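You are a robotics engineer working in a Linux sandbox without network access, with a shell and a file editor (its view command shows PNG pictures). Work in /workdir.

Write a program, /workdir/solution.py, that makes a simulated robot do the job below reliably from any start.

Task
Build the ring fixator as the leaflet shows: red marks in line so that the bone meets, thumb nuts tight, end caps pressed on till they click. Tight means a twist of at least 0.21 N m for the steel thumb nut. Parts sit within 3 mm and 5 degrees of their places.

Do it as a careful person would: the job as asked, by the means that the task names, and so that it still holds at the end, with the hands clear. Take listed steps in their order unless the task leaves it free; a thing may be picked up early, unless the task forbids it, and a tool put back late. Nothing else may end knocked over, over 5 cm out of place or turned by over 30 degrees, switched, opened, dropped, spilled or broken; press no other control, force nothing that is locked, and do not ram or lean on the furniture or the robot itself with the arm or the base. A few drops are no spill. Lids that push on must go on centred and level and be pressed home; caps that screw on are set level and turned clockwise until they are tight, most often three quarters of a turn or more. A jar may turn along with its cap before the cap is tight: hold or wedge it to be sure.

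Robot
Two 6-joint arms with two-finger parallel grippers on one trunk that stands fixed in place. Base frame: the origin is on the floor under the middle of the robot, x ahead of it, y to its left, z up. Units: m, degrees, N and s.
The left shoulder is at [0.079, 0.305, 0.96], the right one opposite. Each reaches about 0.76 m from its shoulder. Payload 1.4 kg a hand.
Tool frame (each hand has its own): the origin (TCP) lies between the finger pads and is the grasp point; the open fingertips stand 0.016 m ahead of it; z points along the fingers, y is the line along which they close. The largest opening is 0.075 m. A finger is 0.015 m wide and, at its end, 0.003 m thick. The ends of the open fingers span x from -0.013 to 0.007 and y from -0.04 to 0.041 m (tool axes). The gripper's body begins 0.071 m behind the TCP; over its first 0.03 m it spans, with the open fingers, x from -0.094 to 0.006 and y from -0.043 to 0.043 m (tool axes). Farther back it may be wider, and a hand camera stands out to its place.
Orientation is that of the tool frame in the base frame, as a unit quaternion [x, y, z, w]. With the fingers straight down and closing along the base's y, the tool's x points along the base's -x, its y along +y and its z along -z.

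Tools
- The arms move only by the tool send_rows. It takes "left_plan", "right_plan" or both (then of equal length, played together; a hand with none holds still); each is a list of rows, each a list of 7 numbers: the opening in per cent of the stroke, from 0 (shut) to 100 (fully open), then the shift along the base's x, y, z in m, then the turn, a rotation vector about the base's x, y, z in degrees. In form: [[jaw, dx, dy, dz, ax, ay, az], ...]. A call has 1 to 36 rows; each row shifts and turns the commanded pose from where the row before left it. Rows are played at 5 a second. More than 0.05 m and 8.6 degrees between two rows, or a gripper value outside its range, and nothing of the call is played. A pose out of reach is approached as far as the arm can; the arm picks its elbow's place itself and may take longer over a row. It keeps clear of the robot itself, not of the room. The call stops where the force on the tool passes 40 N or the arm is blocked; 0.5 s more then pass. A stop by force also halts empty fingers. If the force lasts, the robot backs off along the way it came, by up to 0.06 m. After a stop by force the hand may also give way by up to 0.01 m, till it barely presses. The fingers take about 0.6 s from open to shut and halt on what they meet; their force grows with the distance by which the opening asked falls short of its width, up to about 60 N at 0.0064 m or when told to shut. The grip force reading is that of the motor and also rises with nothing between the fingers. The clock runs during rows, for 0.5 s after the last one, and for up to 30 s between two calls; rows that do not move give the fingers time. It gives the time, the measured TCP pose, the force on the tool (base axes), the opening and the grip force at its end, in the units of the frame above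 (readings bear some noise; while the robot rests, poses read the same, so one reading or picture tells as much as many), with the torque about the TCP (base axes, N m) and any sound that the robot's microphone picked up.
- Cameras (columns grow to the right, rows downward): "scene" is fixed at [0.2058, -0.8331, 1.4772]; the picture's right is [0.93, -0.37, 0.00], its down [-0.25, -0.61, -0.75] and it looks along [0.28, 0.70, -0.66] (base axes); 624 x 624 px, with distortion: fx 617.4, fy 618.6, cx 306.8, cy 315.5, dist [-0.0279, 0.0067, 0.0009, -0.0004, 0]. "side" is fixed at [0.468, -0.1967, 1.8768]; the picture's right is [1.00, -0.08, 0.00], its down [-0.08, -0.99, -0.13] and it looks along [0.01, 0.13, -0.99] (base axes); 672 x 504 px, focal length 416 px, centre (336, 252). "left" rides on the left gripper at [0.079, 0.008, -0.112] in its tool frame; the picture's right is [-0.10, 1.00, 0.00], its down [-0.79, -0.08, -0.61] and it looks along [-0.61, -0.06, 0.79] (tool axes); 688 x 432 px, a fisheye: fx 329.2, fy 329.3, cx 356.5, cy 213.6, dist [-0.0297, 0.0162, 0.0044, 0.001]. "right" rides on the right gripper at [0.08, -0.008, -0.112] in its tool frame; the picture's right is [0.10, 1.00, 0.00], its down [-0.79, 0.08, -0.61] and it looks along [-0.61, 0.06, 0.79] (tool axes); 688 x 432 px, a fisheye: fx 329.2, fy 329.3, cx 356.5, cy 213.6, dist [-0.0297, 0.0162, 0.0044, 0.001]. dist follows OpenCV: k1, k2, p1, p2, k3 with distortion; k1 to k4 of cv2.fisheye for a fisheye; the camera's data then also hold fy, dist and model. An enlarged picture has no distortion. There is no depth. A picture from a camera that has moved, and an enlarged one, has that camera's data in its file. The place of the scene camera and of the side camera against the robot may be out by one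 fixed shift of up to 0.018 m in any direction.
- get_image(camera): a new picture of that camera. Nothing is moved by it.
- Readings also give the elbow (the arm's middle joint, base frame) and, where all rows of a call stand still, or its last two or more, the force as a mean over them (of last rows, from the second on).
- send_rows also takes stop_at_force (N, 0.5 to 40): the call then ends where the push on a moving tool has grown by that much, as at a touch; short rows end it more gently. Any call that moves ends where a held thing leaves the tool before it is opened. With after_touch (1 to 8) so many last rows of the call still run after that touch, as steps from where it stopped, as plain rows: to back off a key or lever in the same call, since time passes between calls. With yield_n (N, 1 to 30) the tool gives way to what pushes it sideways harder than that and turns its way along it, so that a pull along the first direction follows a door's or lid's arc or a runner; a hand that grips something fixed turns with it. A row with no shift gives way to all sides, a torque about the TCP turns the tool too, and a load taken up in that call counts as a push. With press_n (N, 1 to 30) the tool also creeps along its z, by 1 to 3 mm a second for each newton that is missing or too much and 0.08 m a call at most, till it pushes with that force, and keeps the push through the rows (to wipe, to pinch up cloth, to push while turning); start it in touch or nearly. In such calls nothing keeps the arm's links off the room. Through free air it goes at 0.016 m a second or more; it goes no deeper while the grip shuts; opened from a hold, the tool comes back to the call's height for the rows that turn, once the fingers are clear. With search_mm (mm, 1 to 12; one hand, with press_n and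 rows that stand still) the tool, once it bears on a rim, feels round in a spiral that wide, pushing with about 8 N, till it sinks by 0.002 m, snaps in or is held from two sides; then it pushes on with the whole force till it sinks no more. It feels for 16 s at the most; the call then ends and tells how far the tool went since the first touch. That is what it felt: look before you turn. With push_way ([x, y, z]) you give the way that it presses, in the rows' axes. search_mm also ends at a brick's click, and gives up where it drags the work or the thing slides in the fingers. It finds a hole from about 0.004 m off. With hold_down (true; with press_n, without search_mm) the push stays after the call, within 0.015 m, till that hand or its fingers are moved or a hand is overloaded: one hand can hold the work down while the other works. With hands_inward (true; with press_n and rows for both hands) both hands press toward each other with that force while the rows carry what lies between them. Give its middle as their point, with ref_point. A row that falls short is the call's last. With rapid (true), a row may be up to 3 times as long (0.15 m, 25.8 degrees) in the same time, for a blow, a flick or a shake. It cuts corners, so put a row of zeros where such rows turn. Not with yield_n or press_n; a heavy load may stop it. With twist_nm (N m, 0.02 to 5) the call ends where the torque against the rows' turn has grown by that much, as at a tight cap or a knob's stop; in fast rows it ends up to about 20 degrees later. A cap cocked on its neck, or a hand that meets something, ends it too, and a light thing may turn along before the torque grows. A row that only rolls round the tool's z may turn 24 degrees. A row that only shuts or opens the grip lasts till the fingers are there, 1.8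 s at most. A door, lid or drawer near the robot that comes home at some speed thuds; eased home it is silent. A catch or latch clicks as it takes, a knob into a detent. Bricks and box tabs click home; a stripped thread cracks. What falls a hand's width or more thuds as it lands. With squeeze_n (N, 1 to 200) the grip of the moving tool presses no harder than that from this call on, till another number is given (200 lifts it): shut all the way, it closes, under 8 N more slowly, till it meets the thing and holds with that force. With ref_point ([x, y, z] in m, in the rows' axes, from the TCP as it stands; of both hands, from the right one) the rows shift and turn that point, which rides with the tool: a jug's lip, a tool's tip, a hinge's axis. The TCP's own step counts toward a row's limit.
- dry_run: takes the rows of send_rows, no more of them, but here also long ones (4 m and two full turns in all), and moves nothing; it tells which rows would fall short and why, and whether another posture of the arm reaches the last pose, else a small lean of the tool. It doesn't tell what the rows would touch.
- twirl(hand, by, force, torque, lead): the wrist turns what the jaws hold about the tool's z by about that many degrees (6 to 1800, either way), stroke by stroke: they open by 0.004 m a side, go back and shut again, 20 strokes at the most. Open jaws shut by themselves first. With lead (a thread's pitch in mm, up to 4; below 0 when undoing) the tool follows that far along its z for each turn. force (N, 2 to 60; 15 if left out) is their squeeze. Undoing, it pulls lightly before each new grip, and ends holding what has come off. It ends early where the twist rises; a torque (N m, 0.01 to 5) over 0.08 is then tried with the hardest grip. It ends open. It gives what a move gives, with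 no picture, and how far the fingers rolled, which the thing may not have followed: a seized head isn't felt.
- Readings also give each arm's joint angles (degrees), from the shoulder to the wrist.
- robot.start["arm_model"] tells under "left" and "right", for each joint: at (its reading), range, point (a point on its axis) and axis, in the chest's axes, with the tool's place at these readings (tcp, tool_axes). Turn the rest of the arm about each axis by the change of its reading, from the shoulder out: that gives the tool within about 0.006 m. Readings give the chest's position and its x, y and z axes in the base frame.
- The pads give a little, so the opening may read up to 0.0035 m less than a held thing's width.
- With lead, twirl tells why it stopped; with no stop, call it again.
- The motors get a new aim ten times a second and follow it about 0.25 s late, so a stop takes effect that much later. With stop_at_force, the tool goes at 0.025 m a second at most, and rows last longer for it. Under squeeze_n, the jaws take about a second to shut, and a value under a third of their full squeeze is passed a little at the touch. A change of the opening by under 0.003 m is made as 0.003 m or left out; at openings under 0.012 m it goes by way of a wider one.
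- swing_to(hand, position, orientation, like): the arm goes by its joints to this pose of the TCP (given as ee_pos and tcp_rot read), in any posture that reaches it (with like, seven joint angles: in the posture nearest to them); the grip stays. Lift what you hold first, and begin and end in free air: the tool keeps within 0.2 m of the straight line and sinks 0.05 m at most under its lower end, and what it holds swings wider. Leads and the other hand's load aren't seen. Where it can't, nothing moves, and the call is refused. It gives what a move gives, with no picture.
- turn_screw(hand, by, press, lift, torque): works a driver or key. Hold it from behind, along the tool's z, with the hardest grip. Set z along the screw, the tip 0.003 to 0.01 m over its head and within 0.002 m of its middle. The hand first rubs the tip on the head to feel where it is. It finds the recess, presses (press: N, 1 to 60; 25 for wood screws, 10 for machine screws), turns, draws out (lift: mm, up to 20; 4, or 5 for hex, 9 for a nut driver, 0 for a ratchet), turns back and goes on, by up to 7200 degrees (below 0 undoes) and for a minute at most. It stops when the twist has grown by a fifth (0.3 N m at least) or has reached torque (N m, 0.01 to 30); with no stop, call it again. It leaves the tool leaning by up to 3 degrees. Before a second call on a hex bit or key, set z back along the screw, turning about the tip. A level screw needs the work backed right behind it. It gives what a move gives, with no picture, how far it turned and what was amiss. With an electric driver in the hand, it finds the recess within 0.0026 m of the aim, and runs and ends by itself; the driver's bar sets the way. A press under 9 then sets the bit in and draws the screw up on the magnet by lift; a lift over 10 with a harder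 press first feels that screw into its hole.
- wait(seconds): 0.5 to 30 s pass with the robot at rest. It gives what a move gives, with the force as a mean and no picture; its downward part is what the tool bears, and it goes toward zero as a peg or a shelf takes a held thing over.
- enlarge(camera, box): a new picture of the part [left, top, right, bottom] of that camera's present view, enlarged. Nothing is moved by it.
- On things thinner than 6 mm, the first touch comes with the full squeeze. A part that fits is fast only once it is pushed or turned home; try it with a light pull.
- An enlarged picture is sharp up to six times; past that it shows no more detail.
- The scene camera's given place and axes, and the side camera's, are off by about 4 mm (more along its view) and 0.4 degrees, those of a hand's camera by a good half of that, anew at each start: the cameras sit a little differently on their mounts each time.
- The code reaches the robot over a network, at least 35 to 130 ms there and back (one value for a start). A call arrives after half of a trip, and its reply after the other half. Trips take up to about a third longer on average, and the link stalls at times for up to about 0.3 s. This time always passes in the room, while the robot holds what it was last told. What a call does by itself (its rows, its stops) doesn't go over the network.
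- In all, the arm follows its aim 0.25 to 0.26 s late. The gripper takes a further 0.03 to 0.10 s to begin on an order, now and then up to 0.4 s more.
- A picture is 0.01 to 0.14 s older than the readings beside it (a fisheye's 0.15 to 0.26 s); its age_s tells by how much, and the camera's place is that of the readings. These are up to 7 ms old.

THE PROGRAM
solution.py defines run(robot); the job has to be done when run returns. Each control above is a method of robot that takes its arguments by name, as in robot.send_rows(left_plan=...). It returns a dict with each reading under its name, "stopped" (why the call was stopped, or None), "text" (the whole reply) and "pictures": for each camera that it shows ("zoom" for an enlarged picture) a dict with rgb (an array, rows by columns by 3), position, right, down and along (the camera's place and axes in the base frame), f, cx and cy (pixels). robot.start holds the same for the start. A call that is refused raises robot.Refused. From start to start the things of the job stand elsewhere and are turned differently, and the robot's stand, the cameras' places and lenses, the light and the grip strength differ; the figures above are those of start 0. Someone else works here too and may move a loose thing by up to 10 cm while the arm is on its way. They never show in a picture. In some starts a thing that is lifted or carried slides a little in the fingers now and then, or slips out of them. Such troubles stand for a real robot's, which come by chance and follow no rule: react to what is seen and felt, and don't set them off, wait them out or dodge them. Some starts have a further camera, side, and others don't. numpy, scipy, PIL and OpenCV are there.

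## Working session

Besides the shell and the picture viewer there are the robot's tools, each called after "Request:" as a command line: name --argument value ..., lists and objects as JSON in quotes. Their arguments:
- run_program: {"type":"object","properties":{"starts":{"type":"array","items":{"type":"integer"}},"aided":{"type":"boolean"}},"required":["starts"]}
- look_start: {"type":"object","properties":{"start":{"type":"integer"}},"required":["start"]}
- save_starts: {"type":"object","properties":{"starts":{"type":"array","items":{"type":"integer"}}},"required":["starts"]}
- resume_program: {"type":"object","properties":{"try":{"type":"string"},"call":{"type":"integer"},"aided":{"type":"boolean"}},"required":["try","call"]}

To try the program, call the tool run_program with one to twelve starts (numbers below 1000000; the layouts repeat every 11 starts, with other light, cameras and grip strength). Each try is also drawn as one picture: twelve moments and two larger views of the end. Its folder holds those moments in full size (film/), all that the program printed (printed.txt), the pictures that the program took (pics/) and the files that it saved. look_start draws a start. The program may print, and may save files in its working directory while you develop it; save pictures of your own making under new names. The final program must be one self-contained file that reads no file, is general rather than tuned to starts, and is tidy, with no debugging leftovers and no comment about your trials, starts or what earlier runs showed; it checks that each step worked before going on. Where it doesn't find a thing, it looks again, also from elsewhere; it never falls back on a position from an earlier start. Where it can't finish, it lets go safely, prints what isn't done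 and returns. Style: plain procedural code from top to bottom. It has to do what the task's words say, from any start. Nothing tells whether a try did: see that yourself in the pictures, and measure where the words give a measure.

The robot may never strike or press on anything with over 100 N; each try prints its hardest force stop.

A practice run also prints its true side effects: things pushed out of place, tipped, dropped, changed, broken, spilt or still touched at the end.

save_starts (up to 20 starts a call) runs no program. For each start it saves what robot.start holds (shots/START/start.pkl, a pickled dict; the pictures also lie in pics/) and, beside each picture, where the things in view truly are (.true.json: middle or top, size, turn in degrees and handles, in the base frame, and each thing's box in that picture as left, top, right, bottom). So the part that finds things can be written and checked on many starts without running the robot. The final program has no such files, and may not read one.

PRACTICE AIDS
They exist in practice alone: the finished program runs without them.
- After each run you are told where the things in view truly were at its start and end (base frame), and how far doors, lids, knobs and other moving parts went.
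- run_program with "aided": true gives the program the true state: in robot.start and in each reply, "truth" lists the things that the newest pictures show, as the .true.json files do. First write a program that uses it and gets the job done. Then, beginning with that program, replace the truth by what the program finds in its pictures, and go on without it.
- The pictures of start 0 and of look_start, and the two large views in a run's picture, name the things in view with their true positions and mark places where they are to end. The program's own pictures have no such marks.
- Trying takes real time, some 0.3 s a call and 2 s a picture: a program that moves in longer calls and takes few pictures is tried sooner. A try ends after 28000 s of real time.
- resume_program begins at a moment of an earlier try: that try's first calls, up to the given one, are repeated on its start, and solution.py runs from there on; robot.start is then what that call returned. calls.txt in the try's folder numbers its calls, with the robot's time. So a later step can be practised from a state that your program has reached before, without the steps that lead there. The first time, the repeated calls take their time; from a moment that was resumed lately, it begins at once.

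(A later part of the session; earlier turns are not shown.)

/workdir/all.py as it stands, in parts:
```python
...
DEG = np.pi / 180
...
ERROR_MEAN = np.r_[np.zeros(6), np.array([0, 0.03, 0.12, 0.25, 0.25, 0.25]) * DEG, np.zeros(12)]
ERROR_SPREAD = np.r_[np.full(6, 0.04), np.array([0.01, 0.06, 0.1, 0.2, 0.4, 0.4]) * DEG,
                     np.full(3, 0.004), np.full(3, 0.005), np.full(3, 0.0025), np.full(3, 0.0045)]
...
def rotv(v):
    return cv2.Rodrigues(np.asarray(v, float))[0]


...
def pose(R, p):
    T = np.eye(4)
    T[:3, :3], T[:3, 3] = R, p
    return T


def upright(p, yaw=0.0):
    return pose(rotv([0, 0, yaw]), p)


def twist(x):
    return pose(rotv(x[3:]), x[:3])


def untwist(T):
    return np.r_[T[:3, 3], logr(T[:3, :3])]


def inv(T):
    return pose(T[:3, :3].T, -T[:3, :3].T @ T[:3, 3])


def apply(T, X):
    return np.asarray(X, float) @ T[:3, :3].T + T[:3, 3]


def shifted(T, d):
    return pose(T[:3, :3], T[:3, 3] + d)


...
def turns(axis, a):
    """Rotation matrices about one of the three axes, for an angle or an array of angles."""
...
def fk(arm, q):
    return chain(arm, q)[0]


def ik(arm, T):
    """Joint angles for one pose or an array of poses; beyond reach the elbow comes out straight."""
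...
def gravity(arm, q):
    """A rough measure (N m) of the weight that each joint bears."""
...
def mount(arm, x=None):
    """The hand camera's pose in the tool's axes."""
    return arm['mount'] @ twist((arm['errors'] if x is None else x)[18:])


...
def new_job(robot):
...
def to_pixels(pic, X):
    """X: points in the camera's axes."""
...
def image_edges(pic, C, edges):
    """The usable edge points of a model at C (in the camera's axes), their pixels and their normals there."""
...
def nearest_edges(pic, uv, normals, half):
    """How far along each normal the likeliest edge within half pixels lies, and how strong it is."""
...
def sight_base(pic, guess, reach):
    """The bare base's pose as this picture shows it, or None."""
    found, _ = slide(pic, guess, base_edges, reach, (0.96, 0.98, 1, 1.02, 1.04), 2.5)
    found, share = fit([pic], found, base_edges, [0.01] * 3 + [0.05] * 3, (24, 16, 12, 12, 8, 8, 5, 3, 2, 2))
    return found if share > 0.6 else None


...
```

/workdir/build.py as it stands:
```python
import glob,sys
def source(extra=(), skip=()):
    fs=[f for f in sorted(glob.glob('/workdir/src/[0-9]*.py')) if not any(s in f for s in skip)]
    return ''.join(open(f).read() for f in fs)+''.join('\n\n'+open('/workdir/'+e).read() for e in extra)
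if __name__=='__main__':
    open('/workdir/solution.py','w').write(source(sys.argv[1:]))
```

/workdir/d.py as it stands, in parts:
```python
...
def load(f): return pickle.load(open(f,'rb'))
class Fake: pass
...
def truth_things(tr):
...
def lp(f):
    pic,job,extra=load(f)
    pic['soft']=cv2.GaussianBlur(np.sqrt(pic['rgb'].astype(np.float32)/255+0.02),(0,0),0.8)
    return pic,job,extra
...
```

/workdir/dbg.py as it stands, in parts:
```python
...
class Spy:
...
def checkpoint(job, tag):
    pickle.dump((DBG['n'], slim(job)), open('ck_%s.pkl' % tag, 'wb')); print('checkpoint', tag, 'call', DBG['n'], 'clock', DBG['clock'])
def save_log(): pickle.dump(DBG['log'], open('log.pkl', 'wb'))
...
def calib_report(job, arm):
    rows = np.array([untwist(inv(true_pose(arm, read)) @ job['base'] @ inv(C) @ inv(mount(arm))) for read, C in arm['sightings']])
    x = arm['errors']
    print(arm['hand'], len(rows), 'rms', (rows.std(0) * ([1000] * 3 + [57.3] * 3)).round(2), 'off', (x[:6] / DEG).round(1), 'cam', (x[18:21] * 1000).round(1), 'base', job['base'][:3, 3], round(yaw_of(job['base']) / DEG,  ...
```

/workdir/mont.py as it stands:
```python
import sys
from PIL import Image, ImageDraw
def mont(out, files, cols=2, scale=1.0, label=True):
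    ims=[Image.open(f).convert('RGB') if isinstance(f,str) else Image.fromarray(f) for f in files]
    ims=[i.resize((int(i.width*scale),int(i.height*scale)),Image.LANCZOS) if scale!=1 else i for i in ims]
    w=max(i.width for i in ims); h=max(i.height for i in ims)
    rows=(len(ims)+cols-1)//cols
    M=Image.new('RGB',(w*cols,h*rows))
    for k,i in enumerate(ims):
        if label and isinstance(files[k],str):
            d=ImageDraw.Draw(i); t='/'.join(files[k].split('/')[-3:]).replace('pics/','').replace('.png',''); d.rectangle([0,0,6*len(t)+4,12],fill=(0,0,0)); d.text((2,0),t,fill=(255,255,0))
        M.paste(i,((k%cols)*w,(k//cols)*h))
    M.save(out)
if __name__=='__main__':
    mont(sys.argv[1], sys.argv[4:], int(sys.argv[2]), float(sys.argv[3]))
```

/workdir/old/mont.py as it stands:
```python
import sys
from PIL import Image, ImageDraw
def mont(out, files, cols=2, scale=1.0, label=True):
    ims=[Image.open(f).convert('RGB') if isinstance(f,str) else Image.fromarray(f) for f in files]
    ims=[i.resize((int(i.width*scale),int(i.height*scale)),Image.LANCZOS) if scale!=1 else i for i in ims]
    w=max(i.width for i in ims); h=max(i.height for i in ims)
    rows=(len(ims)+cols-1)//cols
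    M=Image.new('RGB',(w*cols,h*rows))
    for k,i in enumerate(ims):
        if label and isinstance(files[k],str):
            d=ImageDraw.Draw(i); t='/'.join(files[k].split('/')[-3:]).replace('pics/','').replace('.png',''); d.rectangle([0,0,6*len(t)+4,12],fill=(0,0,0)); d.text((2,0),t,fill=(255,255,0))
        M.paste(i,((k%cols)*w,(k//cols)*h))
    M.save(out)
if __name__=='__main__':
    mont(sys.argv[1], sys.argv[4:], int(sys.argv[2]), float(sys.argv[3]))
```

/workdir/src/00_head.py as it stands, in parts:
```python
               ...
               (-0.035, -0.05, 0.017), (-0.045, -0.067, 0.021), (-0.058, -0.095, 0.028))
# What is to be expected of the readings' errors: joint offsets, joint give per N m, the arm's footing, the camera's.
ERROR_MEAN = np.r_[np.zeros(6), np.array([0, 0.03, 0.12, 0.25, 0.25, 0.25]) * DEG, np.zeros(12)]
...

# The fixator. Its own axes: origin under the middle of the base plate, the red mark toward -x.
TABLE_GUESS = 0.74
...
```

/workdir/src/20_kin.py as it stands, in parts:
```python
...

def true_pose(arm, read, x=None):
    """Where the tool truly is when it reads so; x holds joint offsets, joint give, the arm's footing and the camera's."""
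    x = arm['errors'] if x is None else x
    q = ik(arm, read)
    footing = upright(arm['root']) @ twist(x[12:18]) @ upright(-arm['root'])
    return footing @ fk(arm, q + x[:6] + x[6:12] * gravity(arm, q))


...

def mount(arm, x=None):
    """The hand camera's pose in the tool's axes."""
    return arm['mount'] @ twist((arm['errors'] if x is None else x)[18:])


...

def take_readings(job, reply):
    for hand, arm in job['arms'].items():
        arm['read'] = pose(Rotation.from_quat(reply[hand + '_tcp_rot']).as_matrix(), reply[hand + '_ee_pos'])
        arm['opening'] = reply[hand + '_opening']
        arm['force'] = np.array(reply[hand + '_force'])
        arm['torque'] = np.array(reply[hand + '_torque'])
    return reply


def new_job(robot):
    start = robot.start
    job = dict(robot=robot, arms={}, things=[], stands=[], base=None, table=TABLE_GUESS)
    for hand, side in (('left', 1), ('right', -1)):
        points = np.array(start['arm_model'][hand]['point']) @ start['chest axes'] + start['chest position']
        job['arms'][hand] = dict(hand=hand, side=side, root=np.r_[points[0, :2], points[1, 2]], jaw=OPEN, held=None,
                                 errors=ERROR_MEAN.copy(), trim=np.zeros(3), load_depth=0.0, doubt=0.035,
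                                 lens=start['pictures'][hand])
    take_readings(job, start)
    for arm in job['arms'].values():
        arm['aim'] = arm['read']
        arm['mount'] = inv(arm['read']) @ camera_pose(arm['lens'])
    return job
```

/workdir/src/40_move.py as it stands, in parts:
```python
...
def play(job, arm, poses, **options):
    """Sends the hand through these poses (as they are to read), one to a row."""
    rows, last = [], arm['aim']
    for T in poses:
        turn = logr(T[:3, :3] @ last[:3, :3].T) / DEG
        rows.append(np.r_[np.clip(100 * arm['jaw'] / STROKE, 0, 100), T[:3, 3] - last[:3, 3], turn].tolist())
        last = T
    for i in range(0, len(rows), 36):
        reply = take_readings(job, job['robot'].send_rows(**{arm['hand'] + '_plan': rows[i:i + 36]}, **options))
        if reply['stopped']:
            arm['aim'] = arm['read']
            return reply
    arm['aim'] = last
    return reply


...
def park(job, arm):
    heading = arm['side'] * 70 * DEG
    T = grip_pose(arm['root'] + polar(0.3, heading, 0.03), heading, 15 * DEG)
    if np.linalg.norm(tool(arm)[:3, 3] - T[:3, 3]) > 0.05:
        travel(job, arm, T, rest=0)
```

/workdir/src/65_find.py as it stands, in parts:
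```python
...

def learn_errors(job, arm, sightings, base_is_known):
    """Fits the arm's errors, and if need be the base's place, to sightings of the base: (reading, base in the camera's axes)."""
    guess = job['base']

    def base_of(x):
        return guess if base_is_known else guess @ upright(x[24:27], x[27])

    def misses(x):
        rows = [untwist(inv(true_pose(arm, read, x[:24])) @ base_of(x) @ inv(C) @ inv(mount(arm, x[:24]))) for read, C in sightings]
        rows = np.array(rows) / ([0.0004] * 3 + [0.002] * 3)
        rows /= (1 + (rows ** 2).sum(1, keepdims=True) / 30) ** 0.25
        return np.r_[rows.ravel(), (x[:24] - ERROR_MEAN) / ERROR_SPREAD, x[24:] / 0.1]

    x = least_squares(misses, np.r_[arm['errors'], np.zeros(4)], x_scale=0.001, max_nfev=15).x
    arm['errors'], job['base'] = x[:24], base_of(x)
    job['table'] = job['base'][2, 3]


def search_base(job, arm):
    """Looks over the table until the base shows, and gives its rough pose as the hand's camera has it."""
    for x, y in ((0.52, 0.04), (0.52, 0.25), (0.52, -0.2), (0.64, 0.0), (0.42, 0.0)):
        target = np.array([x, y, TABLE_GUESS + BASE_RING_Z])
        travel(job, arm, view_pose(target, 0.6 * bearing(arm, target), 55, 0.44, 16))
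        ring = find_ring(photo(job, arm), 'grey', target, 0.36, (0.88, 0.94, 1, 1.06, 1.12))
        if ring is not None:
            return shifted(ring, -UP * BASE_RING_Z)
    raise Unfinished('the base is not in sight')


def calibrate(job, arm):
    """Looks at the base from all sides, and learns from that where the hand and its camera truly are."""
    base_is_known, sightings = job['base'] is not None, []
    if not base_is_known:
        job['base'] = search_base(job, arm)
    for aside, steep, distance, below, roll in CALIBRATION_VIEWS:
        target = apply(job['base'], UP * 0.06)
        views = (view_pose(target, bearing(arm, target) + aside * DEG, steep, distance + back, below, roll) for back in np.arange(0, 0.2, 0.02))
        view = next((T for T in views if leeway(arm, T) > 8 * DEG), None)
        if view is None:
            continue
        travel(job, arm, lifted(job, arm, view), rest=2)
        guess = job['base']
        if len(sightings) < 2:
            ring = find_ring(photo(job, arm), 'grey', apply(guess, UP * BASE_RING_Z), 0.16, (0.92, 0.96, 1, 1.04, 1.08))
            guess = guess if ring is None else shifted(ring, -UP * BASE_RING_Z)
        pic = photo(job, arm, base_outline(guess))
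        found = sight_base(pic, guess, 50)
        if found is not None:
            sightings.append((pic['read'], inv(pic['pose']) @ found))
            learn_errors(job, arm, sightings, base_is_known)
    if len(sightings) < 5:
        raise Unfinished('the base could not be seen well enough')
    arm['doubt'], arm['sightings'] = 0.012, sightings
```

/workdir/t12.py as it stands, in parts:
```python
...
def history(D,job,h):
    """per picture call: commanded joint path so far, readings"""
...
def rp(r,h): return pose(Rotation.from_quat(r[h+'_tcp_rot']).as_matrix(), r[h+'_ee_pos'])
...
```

```bash
cd /workdir && cat > t14.py <<'E'
exec(open('t12.py').read().split('for D in sys')[0])
sets=[]
for D in ['runs/005_start3/','runs/005_start9/']:
    out=load(D+'fits.pkl'); r=Fake(); r.start=load(D+'start.pkl'); job=new_job(r)
    for h,arm in job['arms'].items():
        obs=[]; last=None
        for k in sorted(out):
            if not k.startswith('k_'+h): continue
            v=out[k]; read=rp(v[5],h); q=ik(arm,read)
            if last is not None: obs.append((read,v[0],np.sign(last-q)*(abs(last-q)>0.5*DEG)))
            last=q
        sets.append((D,arm,upright([.533,0,.74]),obs,arm['read']))
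for D in ['runs/009_start15','runs/009_start7','runs/009_start3']:
  n,job=load(D+'/ck_cal.pkl'); tr=truth_things(load(D+'/truth.pkl'))[0]
  for h,arm in job['arms'].items():
    H=history(D,job,h); obs=[]
    for read,C in arm['sightings']:
        n,rows,r=min(H,key=lambda x:np.linalg.norm(x[2][h+'_ee_pos']-read[:3,3]))
        T=rp(r,h); qs=[ik(arm,T)]
        for row in rows[-1][0][::-1]:
            row=np.array(row); T=pose(rotv(-row[4:]*DEG)@T[:3,:3],T[:3,3]-row[1:4]); qs.append(ik(arm,T))
        qs=np.array(qs[::-1]); link=qs[0].copy(); b=0.4*DEG
        for x in qs: link=np.clip(link,x-b,x+b)
        obs.append((read,C,(link-qs[-1])/b))
    sets.append((D,arm,tr,obs,None))
pickle.dump(sets,open('tmp/sets.pkl','wb'))
E
python3 t14.py; cat > t15.py <<'E'
from d import *
sets=load('tmp/sets.pkl')
def model(arm,read,x,s,mode):
    q=ik(arm,read); dq=x[:6]+x[6:12]*gravity(arm,q); dq[0]+=x[24]*s[0]
    T=fk(arm,q+dq)
    if mode=='sep': T[:3,3]+=fk(arm,q+x[25:31])[:3,3]-read[:3,3]
    if mode=='alpha': T[:3,3]+=x[25]*30*(fk(arm,q+x[:6])[:3,3]-read[:3,3])
    if mode=='j1': T[:3,3]+=turns(2,q[0])@x[25:28]
    if mode=='j4': T[:3,3]+=turns(2,q[0])@turns(1,q[1]+q[2]+q[3])@x[25:28]
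    return upright(arm['root'])@twist(x[12:18])@upright(-arm['root'])@T
for D,arm,B,obs,T0 in sets:
    for mode in ('foot','sep','alpha','j1','j4'):
        def rows(x): return np.array([untwist(inv(model(arm,read,x,s,mode))@B@inv(C)@inv(mount(arm,x[:24]))) for read,C,s in obs])
        m=np.r_[ERROR_MEAN,0.15*DEG,np.zeros(6)]; sp=np.r_[ERROR_SPREAD,0.15*DEG,[0.04]*6]; sp[0]=0.01; sp[12:15]=0.02 if mode=='foot' else 0.001; sp[15:18]=0.002
        o=least_squares(lambda x:np.r_[(rows(x)/([0.0003]*3+[0.0015]*3)).ravel(),(x-m)/sp],m,x_scale=0.001,max_nfev=10); x=o.x
        if mode=='foot': print(D,arm['hand'],len(obs))
        print('  %5s %4d'%(mode,o.cost*2),'off',(x[:6]/DEG).round(1),'foot',(x[12:15]*1000).round(0),'cam',(x[18:21]*1000).round(0),'play',(x[24]/DEG).round(2),{'sep':(x[25:]/DEG).round(1),'alpha':round(x[25]*30,2),'foot':''}.get(mode,(x[25:28]*1000).round(0)))
E
python3 t15.py
```

```text
runs/005_start3/ left 21
   foot   62 off [-0.1 -0.1 -0.3  1.9 -0.  -3.4] foot [ 6.  4. -2.] cam [ 1.  1. -4.] play 0.1 
    sep   73 off [-0.2 -0.2 -0.2  1.4 -0.2 -3.5] foot [ 3.  2. -0.] cam [ 0. -0. -4.] play 0.11 [ 0.6  0.3 -0.6 -0.1  0.7  1.4]
  alpha   93 off [ 0.1  0.1 -0.5  1.8 -0.1 -3.1] foot [4. 3. 0.] cam [ 1.  0. -4.] play 0.1 -0.23
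     j1   84 off [ 0.1 -0.2 -0.1  1.6 -0.1 -3.3] foot [2. 3. 0.] cam [ 1. -0. -3.] play 0.1 [3. 1. 1.]
     j4   88 off [ 0.1  0.1 -0.6  1.7 -0.1 -3.3] foot [3. 2. 0.] cam [ 1. -0. -3.] play 0.1 [-2.  1.  0.]
runs/005_start3/ right 21
   foot   59 off [-0.4 -0.4 -0.6  1.  -1.7  0.2] foot [ 4. -3. -3.] cam [ 2. -1.  3.] play 0.1 
    sep   71 off [-0.4 -0.2 -0.3  0.4 -1.6  0.2] foot [ 2. -2. -1.] cam [ 1. -2.  4.] play 0.1 [-0.3 -0.1 -0.2  0.1 -0.3  0.5]
  alpha   74 off [-0.5 -0.2 -0.5  0.6 -1.6  0. ] foot [ 2. -2. -1.] cam [ 2. -2.  4.] play 0.1 0.26
     j1   72 off [-0.5 -0.7 -0.4  1.  -1.7  0.1] foot [ 2. -2.  0.] cam [ 2. -1.  4.] play 0.1 [ 2. -1. -3.]
     j4   75 off [-0.4 -0.1 -0.5  0.7 -1.7  0.1] foot [ 2. -2. -1.] cam [ 2. -2.  4.] play 0.1 [-0. -1. -0.]
runs/005_start9/ left 21
   foot   67 off [ 0.2 -0.3  0.3 -1.9  1.  -0.4] foot [-6.  2.  2.] cam [ 0. -2. -1.] play 0.09 
    sep   81 off [ 0.2 -2.8 -0.2  1.   0.9 -0.3] foot [-3.  1. -0.] cam [ 1. -1. -2.] play 0.09 [ 0.1  2.2  0.6 -2.6  0.8 -0.6]
  alpha   94 off [ 0.2 -0.8  0.4 -1.6  1.  -0.5] foot [-4.  2. -1.] cam [ 0. -1. -2.] play 0.08 0.0
     j1   82 off [ 0.2 -0.1  0.2 -1.8  1.  -0.5] foot [-2.  1. -0.] cam [ 0. -0. -3.] play 0.08 [-4. -0. -1.]
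     j4   90 off [ 0.2 -0.9  0.5 -1.7  1.  -0.4] foot [-3.  1. -0.] cam [ 0. -0. -3.] play 0.09 [ 1. -1.  2.]
runs/005_start9/ right 21
   foot   97 off [ 0.1  0.2 -0.2  1.2  0.7  2.5] foot [ 5. -1. -2.] cam [-3.  0. -2.] play 0.1 
    sep   93 off [-0.   0.  -0.1  0.8  0.8  2.3] foot [ 2. -1. -1.] cam [-1. -1. -1.] play 0.1 [-0.1 -0.1 -0.3 -0.3 -0.7 -2.4]
  alpha   98 off [-0.   0.2 -0.1  1.   0.7  2.2] foot [ 3. -1. -0.] cam [-2. -1. -1.] play 0.1 -0.51
     j1   97 off [ 0.  -0.7 -0.   1.3  0.7  2.4] foot [ 2. -2.  0.] cam [-3. -1. -1.] play 0.1 [ 5.  0. -2.]
     j4  106 off [ 0.1  0.2 -0.5  1.   0.6  2.4] foot [ 2. -1. -1.] cam [-3. -1. -1.] play 0.1 [-2. -0. -1.]
runs/009_start15 left 7
   foot  329 off [ 0.8 -0.5  0.3 -4.5 -1.2  0.4] foot [-18. -10.   3.] cam [ 2.  1. -1.] play 0.29 
    sep  410 off [-0.3 -2.5 -6.1  4.3 -1.5 -0.5] foot [-4. -4. -0.] cam [-4.  4. -4.] play 0.27 [ 0.6  2.4  6.  -7.6  2.5  5. ]
  alpha  532 off [-0.1 -1.2  0.9 -4.2 -1.2 -0.5] foot [-9. -4.  0.] cam [ 0.  3. -3.] play 0.27 -0.21
     j1  381 off [ 0.5 -0.7 -0.3 -3.8 -1.1  0.1] foot [-4. -2. -0.] cam [-0.  3. -3.] play 0.23 [ -7. -10.  -3.]
     j4  417 off [ 0.5 -2.3  0.7 -4.1 -1.1  0. ] foot [-7.  0. -0.] cam [-0.  4. -3.] play 0.25 [  1. -10.   4.]
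runs/009_start15 right 6
   foot  423 off [ 1.2 -0.5 -1.5  4.5  0.7  0.6] foot [ 17.  -7. -15.] cam [ 0.  6. -3.] play 0.04 
    sep  532 off [-0.2  3.  -2.8  3.   0.4 -0.4] foot [ 7. -2. -1.] cam [ 2. -0.  1.] play 0.0 [ 1.  -2.1  2.  -0.   2.2 -4.9]
  alpha  590 off [ 0.3  1.  -1.   3.   0.7 -0.2] foot [ 9. -2. -1.] cam [-1.  0.  0.] play -0.0 0.11
     j1  423 off [ 0.9 -0.9 -1.2  4.1  0.7  0.3] foot [ 3. -1. -0.] cam [-2.  3.  0.] play 0.06 [  8.  -9. -12.]
     j4  482 off [ 0.9  1.1 -0.9  3.1  0.7  0.3] foot [ 6.  1. -1.] cam [-2. -0.  1.] play -0.0 [ 0. -9. -1.]
runs/009_start7 left 9
   foot   47 off [ 0.4 -0.4 -0.5  0.9  1.5 -1.2] foot [ 4.  4. -3.] cam [ 1. -2.  1.] play 0.13 
    sep   58 off [ 0.4 -0.1 -0.1  0.4  1.4 -1.2] foot [ 2.  2. -1.] cam [ 1. -3.  1.] play 0.13 [ 0.4 -0.  -0.2  0.3  0.5  1.3]
  alpha   61 off [ 0.5 -0.1 -0.2  0.5  1.4 -1. ] foot [ 2.  3. -1.] cam [ 2. -3.  1.] play 0.13 0.46
     j1   58 off [ 0.4 -0.4 -0.4  0.9  1.5 -1.1] foot [1. 2. 0.] cam [ 2. -2.  1.] play 0.13 [ 1.  2. -3.]
     j4   56 off [ 0.4 -0.5 -0.1  0.6  1.5 -1.1] foot [ 2.  1. -0.] cam [ 2. -2.  0.] play 0.13 [1. 2. 2.]
runs/009_start7 right 9
   foot   40 off [ 0.1 -0.2 -0.3 -1.7  0.7 -1.6] foot [-7.  2.  1.] cam [ 0. -2. -6.] play 0.1 
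    sep   66 off [ 0.1 -1.8 -1.3  1.1  0.7 -1.6] foot [-4.  1.  0.] cam [ 1. -1. -6.] play 0.1 [ 0.1  1.6  1.1 -2.6 -0.6 -0.6]
  alpha   74 off [ 0.2 -0.3 -0.1 -1.6  0.7 -1.4] foot [-5.  2.  0.] cam [ 0. -2. -6.] play 0.1 -0.14
     j1   62 off [ 0.1 -0.1 -0.3 -1.5  0.7 -1.5] foot [-3.  1. -0.] cam [ 1. -1. -7.] play 0.09 [-2.  2. -1.]
     j4   65 off [ 0.1 -0.7 -0.1 -1.6  0.7 -1.5] foot [-4.  1.  1.] cam [ 1. -1. -6.] play 0.1 [0. 2. 2.]
runs/009_start3 left 7
   foot   55 off [ 0.  -0.3 -0.5  2.1  0.  -3.4] foot [ 6.  4. -3.] cam [ 0.  1. -5.] play 0.09 
    sep   58 off [-0.3 -0.1 -0.1  1.6 -0.1 -3.6] foot [ 2.  0. -0.] cam [ 0.  0. -4.] play 0.09 [ 0.9  0.2 -0.3  0.1  0.3  1.3]
  alpha   86 off [ 0.4  0.2 -0.5  1.7 -0.  -3.1] foot [ 4.  2. -0.] cam [ 1.  0. -4.] play 0.09 0.1
     j1   67 off [ 0.2 -0.5 -0.2  2.  -0.  -3.2] foot [1. 2. 0.] cam [ 1.  0. -4.] play 0.12 [ 3.  3. -2.]
     j4   76 off [ 0.2 -0.  -0.2  1.8 -0.  -3.2] foot [ 3.  1. -0.] cam [ 1.  0. -4.] play 0.11 [-1.  3.  1.]
runs/009_start3 right 9
   foot   18 off [-0.5 -0.5 -0.4  1.  -1.6  0. ] foot [ 4. -1. -3.] cam [ 1. -1.  2.] play 0.12 
    sep   27 off [-0.5 -0.  -0.2  0.6 -1.6  0.1] foot [ 2. -0. -0.] cam [ 1. -2.  3.] play 0.11 [-0.2 -0.1  0.   0.  -0.1  0.4]
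  alpha   30 off [-0.6 -0.1 -0.2  0.7 -1.6 -0.1] foot [ 3. -0. -0.] cam [ 1. -2.  3.] play 0.11 0.11
     j1   26 off [-0.6 -0.5 -0.3  0.9 -1.6 -0. ] foot [ 2. -1.  0.] cam [ 1. -2.  3.] play 0.12 [ 2. -1. -2.]
     j4   29 off [-0.6 -0.3 -0.1  0.7 -1.6 -0. ] foot [ 2. -0. -0.] cam [ 1. -2.  3.] play 0.12 [-0. -1.  1.]
```

```bash
cd /workdir && cat > t16.py <<'E'
from d import *
import sys
for D in sys.argv[1:]:
  n,jobf=load(D+'/ck_cal.pkl')
  for f in sorted(glob.glob(D+'/p_*.pkl'))[:12]:
    pic,job,ex=lp(f)
    if pic.get('model')=='fisheye': continue
    F=sight_base(pic,job['base'],50)
    if F is None: continue
    C=inv(pic['pose'])@F; X,uv,n=image_edges(pic,C,base_edges); off,st=nearest_edges(pic,uv,n,3); k=(st>0.01)&(abs(off)<1.5)
    moves=[((to_pixels(pic,apply(C@twist(e),X))-uv)*n).sum(1)/1e-5 for e in np.eye(6)*1e-5]
    c=(uv-[pic['cx'],pic['cy']]); a=c/pic['f']
    J=np.stack(moves+[(c*n).sum(1),n[:,0]*pic['f'],n[:,1]*pic['f'],c[:,1]*n[:,1],c[:,1]*n[:,0]],1)[k]
    x=np.linalg.lstsq(J,off[k],rcond=None)[0]
    print(f[-6:-4],'f',pic['f'],'rms %.2f -> %.2f'%(off[k].std(),(off[k]-J@x).std()),x[6:].round(4), pic['age_s'])
E
python3 t16.py runs/009_start15 runs/009_start7; python3 - <<'E'
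import pickle,json
log=pickle.load(open('/workdir/runs/009_start15/log.pkl','rb'))
for n,name,kw,r in log[:30]:
    if name=='send_rows': print(n,r['clock'],r['chest position'],r['chest axes'],len(list(kw.values())[0]))
E
```

```text
05 f 709.6 rms 0.44 -> 0.44 [-0.0037 -0.0005 -0.0006 -0.0008  0.0003] 0.215
06 f 818.6 rms 0.45 -> 0.44 [-0.0064  0.0005 -0.0049  0.001  -0.0002] 0.206
07 f 901.6 rms 0.54 -> 0.52 [-0.0062  0.0003 -0.0035 -0.0001 -0.0002] 0.193
08 f 851.3 rms 0.42 -> 0.40 [-0.0032 -0.0009 -0.0009 -0.0002 -0.0002] 0.189
09 f 683.2 rms 0.39 -> 0.38 [-0.0049 -0.0003 -0.0005  0.      0.0001] 0.208
10 f 1049.7 rms 0.44 -> 0.44 [-0.0056 -0.0009 -0.0001 -0.001   0.0005] 0.209
12 f 736.8 rms 0.40 -> 0.39 [-0.0216 -0.0399 -0.0245 -0.008   0.0058] 0.197
03 f 814.3 rms 0.37 -> 0.34 [-0.0066 -0.0082 -0.0011 -0.0019  0.0014] 0.183
05 f 736.8 rms 0.34 -> 0.34 [-0.0019  0.001   0.0008 -0.0005 -0.0005] 0.165
06 f 680.8 rms 0.41 -> 0.40 [-0.0022 -0.001  -0.0018 -0.0003  0.0001] 0.187
07 f 810.5 rms 0.45 -> 0.44 [-0.0019 -0.0039  0.0007 -0.0009  0.002 ] 0.174
08 f 861.3 rms 0.41 -> 0.40 [-0.0055  0.0006 -0.0048 -0.0002 -0.0009] 0.165
09 f 810.0 rms 0.39 -> 0.37 [-0.002  -0.0039 -0.006   0.0011  0.0021] 0.173
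10 f 681.1 rms 0.38 -> 0.37 [-0.0043  0.0025 -0.0008 -0.0003 -0.0005] 0.176
11 f 731.6 rms 0.40 -> 0.36 [-0.0024 -0.012   0.0001 -0.002   0.0024] 0.177
12 f 1065.0 rms 0.38 -> 0.38 [-0.0054 -0.0004 -0.0001 -0.0008  0.0002] 0.19
1 3.0 [0.0001, 0.0001, 0.96] [[1.0, 0.0, 0.0], [0.0, 1.0, 0.0], [0.0, 0.0, 1.0]] 12
2 6.3 [0.0001, 0.0001, 0.96] [[1.0, 0.0, 0.0], [0.0, 1.0, 0.0], [0.0, 0.0, 1.0]] 13
4 8.3 [0.0001, 0.0001, 0.96] [[1.0, 0.0, 0.0], [0.0, 1.0, 0.0], [0.0, 0.0, 1.0]] 6
7 12.2 [0.0001, 0.0001, 0.96] [[1.0, 0.0, 0.0], [0.0, 1.0, 0.0], [0.0, 0.0, 1.0]] 13
10 15.5 [0.0001, 0.0001, 0.96] [[1.0, 0.0, 0.0], [0.0, 1.0, 0.0], [0.0, 0.0, 1.0]] 10
12 18.0 [0.0001, 0.0001, 0.96] [[1.0, 0.0, 0.0], [0.0, 1.0, 0.0], [0.0, 0.0, 1.0]] 7
14 20.6 [0.0001, 0.0001, 0.96] [[1.0, 0.0, 0.0], [0.0, 1.0, 0.0], [0.0, 0.0, 1.0]] 7
16 24.0 [0.0001, 0.0001, 0.96] [[1.0, 0.0, 0.0], [0.0, 1.0, 0.0], [0.0, 0.0, 1.0]] 10
18 28.3 [0.0001, 0.0001, 0.96] [[1.0, 0.0, 0.0], [0.0, 1.0, 0.0], [0.0, 0.0, 1.0]] 13
20 31.4 [0.0001, 0.0001, 0.96] [[1.0, 0.0, 0.0], [0.0, 1.0, 0.0], [0.0, 0.0, 1.0]] 7
23 33.9 [0.0001, 0.0001, 0.96] [[1.0, 0.0, 0.0], [0.0, 1.0, 0.0], [0.0, 0.0, 1.0]] 7
26 37.3 [0.0001, 0.0001, 0.96] [[1.0, 0.0, 0.0], [0.0, 1.0, 0.0], [0.0, 0.0, 1.0]] 12
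27 43.3 [0.0001, 0.0001, 0.96] [[1.0, 0.0, 0.0], [0.0, 1.0, 0.0], [0.0, 0.0, 1.0]] 27
30 46.6 [0.0001, 0.0001, 0.96] [[1.0, 0.0, 0.0], [0.0, 1.0, 0.0], [0.0, 0.0, 1.0]] 10
```

```bash
cd /workdir && python3 - <<'E'
s=open('src/00_head.py').read()
i=s.index("# What is to be expected"); j=s.index("# The fixator.")
s=s[:i]+'''# What is to be expected of the readings' errors: joint offsets, joint give per N m, the arm's footing, the camera's, and
# the slack in the first joint.
ERROR_MEAN = np.r_[np.zeros(6), np.array([0, 0.03, 0.11, 0.25, 0.3, 0.25]) * DEG, np.zeros(12), 0.11 * DEG]
ERROR_SPREAD = np.r_[np.array([0.5, 0.5, 0.6, 2.5, 1.5, 2.5]) * DEG, np.array([0.01, 0.04, 0.06, 0.15, 0.3, 0.3]) * DEG,
                     np.full(3, 0.01), np.full(3, 0.003), np.full(3, 0.0025), np.full(3, 0.0045), 0.04 * DEG]

'''+s[j:]
open('src/00_head.py','w').write(s)
s=open('src/20_kin.py').read()
s=s.replace('''def true_pose(arm, read, x=None):
    """Where the tool truly is when it reads so; x holds joint offsets, joint give, the arm's footing and the camera's."""
    x = arm['errors'] if x is None else x
    q = ik(arm, read)
    footing = upright(arm['root']) @ twist(x[12:18]) @ upright(-arm['root'])
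    return footing @ fk(arm, q + x[:6] + x[6:12] * gravity(arm, q))
''','''def true_pose(arm, read):
    """Where the tool truly is when it reads so."""
    x, q = arm['errors'], ik(arm, read)
    q = q + x[:6] + x[6:12] * gravity(arm, q)
    q[0] += x[24] * arm['slack']
    return upright(arm['root']) @ twist(x[12:18]) @ upright(-arm['root']) @ fk(arm, q)
''').replace('''def mount(arm, x=None):''','def mount(arm):').replace("twist((arm['errors'] if x is None else x)[18:])","twist(arm['errors'][18:24])")
s=s.replace('''        arm['read'] = pose(Rotation.from_quat(reply[hand + '_tcp_rot']).as_matrix(), reply[hand + '_ee_pos'])
''','''        arm['read'] = pose(Rotation.from_quat(reply[hand + '_tcp_rot']).as_matrix(), reply[hand + '_ee_pos'])
        follow_slack(arm, arm['read'])
''').replace('''def take_readings(''','''def follow_slack(arm, read):
    """The first joint trails its motor: slack goes from -1 to 1 as the motor turns the other way."""
    heading = ik(arm, read)[0]
    arm['slack'] = np.clip(arm['slack'] - (heading - arm['heading']) / arm['errors'][24], -1, 1)
    arm['heading'] = heading


def take_readings(''').replace("doubt=0.035,","doubt=0.035, slack=0.0, heading=0.0,")
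open('src/20_kin.py','w').write(s)
s=open('src/40_move.py').read()
s=s.replace('''    for i in range(0, len(rows), 36):
        reply =''','''    lag = arm['read'][:3, 3] - arm['aim'][:3, 3]
    for T in poses[:-1]:
        if np.linalg.norm(T[:3, 3] - last[:3, 3]) > 0.008:
            follow_slack(arm, shifted(T, lag))
    for i in range(0, len(rows), 36):
        reply =''')
open('src/40_move.py','w').write(s)
s=open('src/65_find.py').read()
i=s.index("def learn_errors"); j=s.index("def search_base")
s=s[:i]+'''def learn_errors(job, arm, sightings, base_is_known):
    """Fits the arm's errors, and if need be the base's place, to sightings: (reading, slack, base in the camera's axes)."""
    guess = job['base']

    def base_of(x):
        return guess if base_is_known else guess @ upright(x[25:28], x[28])

    def misses(x):
        rows = []
        for read, slack, seen in sightings:
            trial = dict(arm, errors=x[:25], slack=slack)
            rows.append(untwist(inv(true_pose(trial, read)) @ base_of(x) @ inv(seen) @ inv(mount(trial))))
        rows = np.array(rows) / ([0.0003] * 3 + [0.0015] * 3)
        rows /= (1 + (rows ** 2).sum(1, keepdims=True) / 60) ** 0.25
        return np.r_[rows.ravel(), (x[:25] - ERROR_MEAN) / ERROR_SPREAD, x[25:] / 0.1]

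    x = least_squares(misses, np.r_[arm['errors'], np.zeros(4)], x_scale=0.001, max_nfev=15).x
    arm['errors'], job['base'] = x[:25], base_of(x)
    job['table'] = job['base'][2, 3]


'''+s[j:]
s=s.replace("sightings.append((pic['read'], inv","sightings.append((pic['read'], arm['slack'], inv")
open('src/65_find.py','w').write(s)
s=open('dbg.py').read()
s=s.replace("inv(true_pose(arm, read)) @ job['base'] @ inv(C) @ inv(mount(arm))) for read, C in","inv(true_pose(dict(arm, slack=sl), read)) @ job['base'] @ inv(C) @ inv(mount(arm))) for read, sl, C in")
open('dbg.py','w').write(s)
E
cat > e7.py <<'E'
def run(robot):
    global CALIBRATION_VIEWS
    job = new_job(Spy(robot)); L, R = job['arms']['left'], job['arms']['right']
    pickle.dump(robot.start.get('truth'), open('truth.pkl','wb'))
    rng=np.random.default_rng(0)
    CALIBRATION_VIEWS = CALIBRATION_VIEWS+tuple((rng.uniform(-60,60),rng.uniform(20,55),rng.uniform(.27,.4),rng.uniform(10,20),rng.uniform(-25,25)) for _ in range(18))
    try:
        park(job, R)
        for arm in (L, R):
            calibrate(job, arm); calib_report(job, arm)
            park(job, arm)
        checkpoint(job, 'cal')
    except Exception: traceback.print_exc()
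    save_log()
E
python3 build.py dbg.py e7.py && python3 -c "import solution"
```

```text
(no output)
```

Request:
run_program --starts '[15,16]' --aided true

```text
start 15: the program ran to its end; ended at 174 s after 98 calls; force stops 0; side effects: none; picture: runs/010_start15/film.png
truly, at the start (base frame, m): fixator base middle [0.533, 0.0, 0.826], turned -90.0 degrees; blue fixator ring middle [0.657, 0.206, 0.788], turned -5.0 degrees; gold fixator ring middle [0.652, -0.21, 0.786], turned -166.0 degrees; long spacer middle [0.37, 0.297, 0.775], turned -111.0 degrees; short spacer middle [0.389, 0.348, 0.768], turned -111.0 degrees; steel collar middle [0.405, -0.37, 0.752], turned -86.0 degrees; long spacer middle [0.421, 0.277, 0.775], turned -111.0 degrees; short spacer middle [0.441, 0.328, 0.768], turned -111.0 degrees; steel collar middle [0.459, -0.367, 0.752], turned -86.0 degrees; long spacer middle [0.473, 0.257, 0.775], turned -111.0 degrees; short spacer middle [0.492, 0.309, 0.768], turned -111.0 degrees; steel collar middle [0.514, -0.363, 0.752], turned -86.0 degrees; steel thumb nut middle [0.408, -0.42, 0.755], turned -86.0 degrees; end cap middle [0.411, -0.47, 0.756], turned -86.0 degrees; steel thumb nut middle [0.463, -0.416, 0.755], turned -86.0 degrees; end cap middle [0.466, -0.466, 0.756], turned -86.0 degrees
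truly, at the end (base frame, m): fixator base middle [0.533, 0.0, 0.826], turned -90.0 degrees; blue fixator ring middle [0.657, 0.206, 0.788], turned -5.0 degrees; gold fixator ring middle [0.652, -0.21, 0.786], turned -166.0 degrees; long spacer middle [0.37, 0.297, 0.775], turned -111.0 degrees; short spacer middle [0.389, 0.348, 0.768], turned -111.0 degrees; steel collar middle [0.405, -0.37, 0.752], turned -86.0 degrees; long spacer middle [0.421, 0.277, 0.775], turned -111.0 degrees; short spacer middle [0.441, 0.328, 0.768], turned -111.0 degrees; steel collar middle [0.459, -0.367, 0.752], turned -86.0 degrees; long spacer middle [0.473, 0.257, 0.775], turned -111.0 degrees; short spacer middle [0.492, 0.309, 0.768], turned -111.0 degrees; steel collar middle [0.514, -0.363, 0.752], turned -86.0 degrees; steel thumb nut middle [0.408, -0.42, 0.755], turned -86.0 degrees; end cap middle [0.411, -0.47, 0.756], turned -86.0 degrees; steel thumb nut middle [0.463, -0.416, 0.755], turned -86.0 degrees; end cap middle [0.466, -0.466, 0.756], turned -86.0 degrees
left 22 rms [1.4  1.45 0.78 0.04 0.06 0.1 ] off [ 0.  -0.2 -0.1 -4.4 -1.1 -0.4] cam [ 0.1 -0.3  1.5] base [0.5496 0.0019 0.7355] 0.12
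right 21 rms [0.95 1.67 0.52 0.12 0.04 0.1 ] off [ 0.1 -0.  -0.3  3.3  0.2 -0.2] cam [-1.6 -0.7 -2.9] base [0.5496 0.0019 0.7355] 0.12
checkpoint cal call 98 clock 173.6

start 16: the program ran to its end; ended at 148 s after 93 calls; force stops 0; side effects: none; picture: runs/010_start16/film.png
truly, at the start (base frame, m): fixator base middle [0.55, -0.004, 0.826], turned -88.0 degrees; blue fixator ring middle [0.548, 0.2, 0.788], turned -35.0 degrees; gold fixator ring middle [0.508, -0.207, 0.786], turned -160.0 degrees; long spacer middle [0.485, 0.394, 0.775], turned -105.0 degrees; short spacer middle [0.5, 0.447, 0.768], turned -105.0 degrees; steel collar middle [0.451, -0.356, 0.752], turned -93.0 degrees; long spacer middle [0.538, 0.379, 0.775], turned -105.0 degrees; short spacer middle [0.553, 0.432, 0.768], turned -105.0 degrees; steel collar middle [0.506, -0.359, 0.752], turned -93.0 degrees; long spacer middle [0.591, 0.365, 0.775], turned -105.0 degrees; short spacer middle [0.606, 0.418, 0.768], turned -105.0 degrees; steel collar middle [0.561, -0.361, 0.752], turned -93.0 degrees; steel thumb nut middle [0.449, -0.406, 0.755], turned -93.0 degrees; end cap middle [0.447, -0.456, 0.756], turned -93.0 degrees; steel thumb nut middle [0.504, -0.409, 0.755], turned -93.0 degrees; end cap middle [0.502, -0.459, 0.756], turned -93.0 degrees
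truly, at the end (base frame, m): fixator base middle [0.55, -0.004, 0.826], turned -88.0 degrees; blue fixator ring middle [0.548, 0.2, 0.788], turned -35.0 degrees; gold fixator ring middle [0.508, -0.207, 0.786], turned -160.0 degrees; long spacer middle [0.485, 0.394, 0.775], turned -105.0 degrees; short spacer middle [0.5, 0.447, 0.768], turned -105.0 degrees; steel collar middle [0.451, -0.356, 0.752], turned -93.0 degrees; long spacer middle [0.538, 0.379, 0.775], turned -105.0 degrees; short spacer middle [0.553, 0.432, 0.768], turned -105.0 degrees; steel collar middle [0.506, -0.359, 0.752], turned -93.0 degrees; long spacer middle [0.591, 0.365, 0.775], turned -105.0 degrees; short spacer middle [0.606, 0.418, 0.768], turned -105.0 degrees; steel collar middle [0.561, -0.361, 0.752], turned -93.0 degrees; steel thumb nut middle [0.449, -0.406, 0.755], turned -93.0 degrees; end cap middle [0.447, -0.456, 0.756], turned -93.0 degrees; steel thumb nut middle [0.504, -0.409, 0.755], turned -93.0 degrees; end cap middle [0.502, -0.459, 0.756], turned -93.0 degrees
left 20 rms [0.26 0.36 0.19 0.05 0.04 0.08] off [ 0.   0.2 -0.   1.8  3.6 -1.4] cam [-0.8  0.6 -0.4] base [ 0.5368 -0.0164  0.7425] 1.34
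right 22 rms [0.14 0.24 0.17 0.04 0.04 0.04] off [-1.   0.3 -0.4  0.1 -0.6  3.4] cam [-0.2  0.1  1.5] base [ 0.5368 -0.0164  0.7425] 1.34
checkpoint cal call 93 clock 148.1
```

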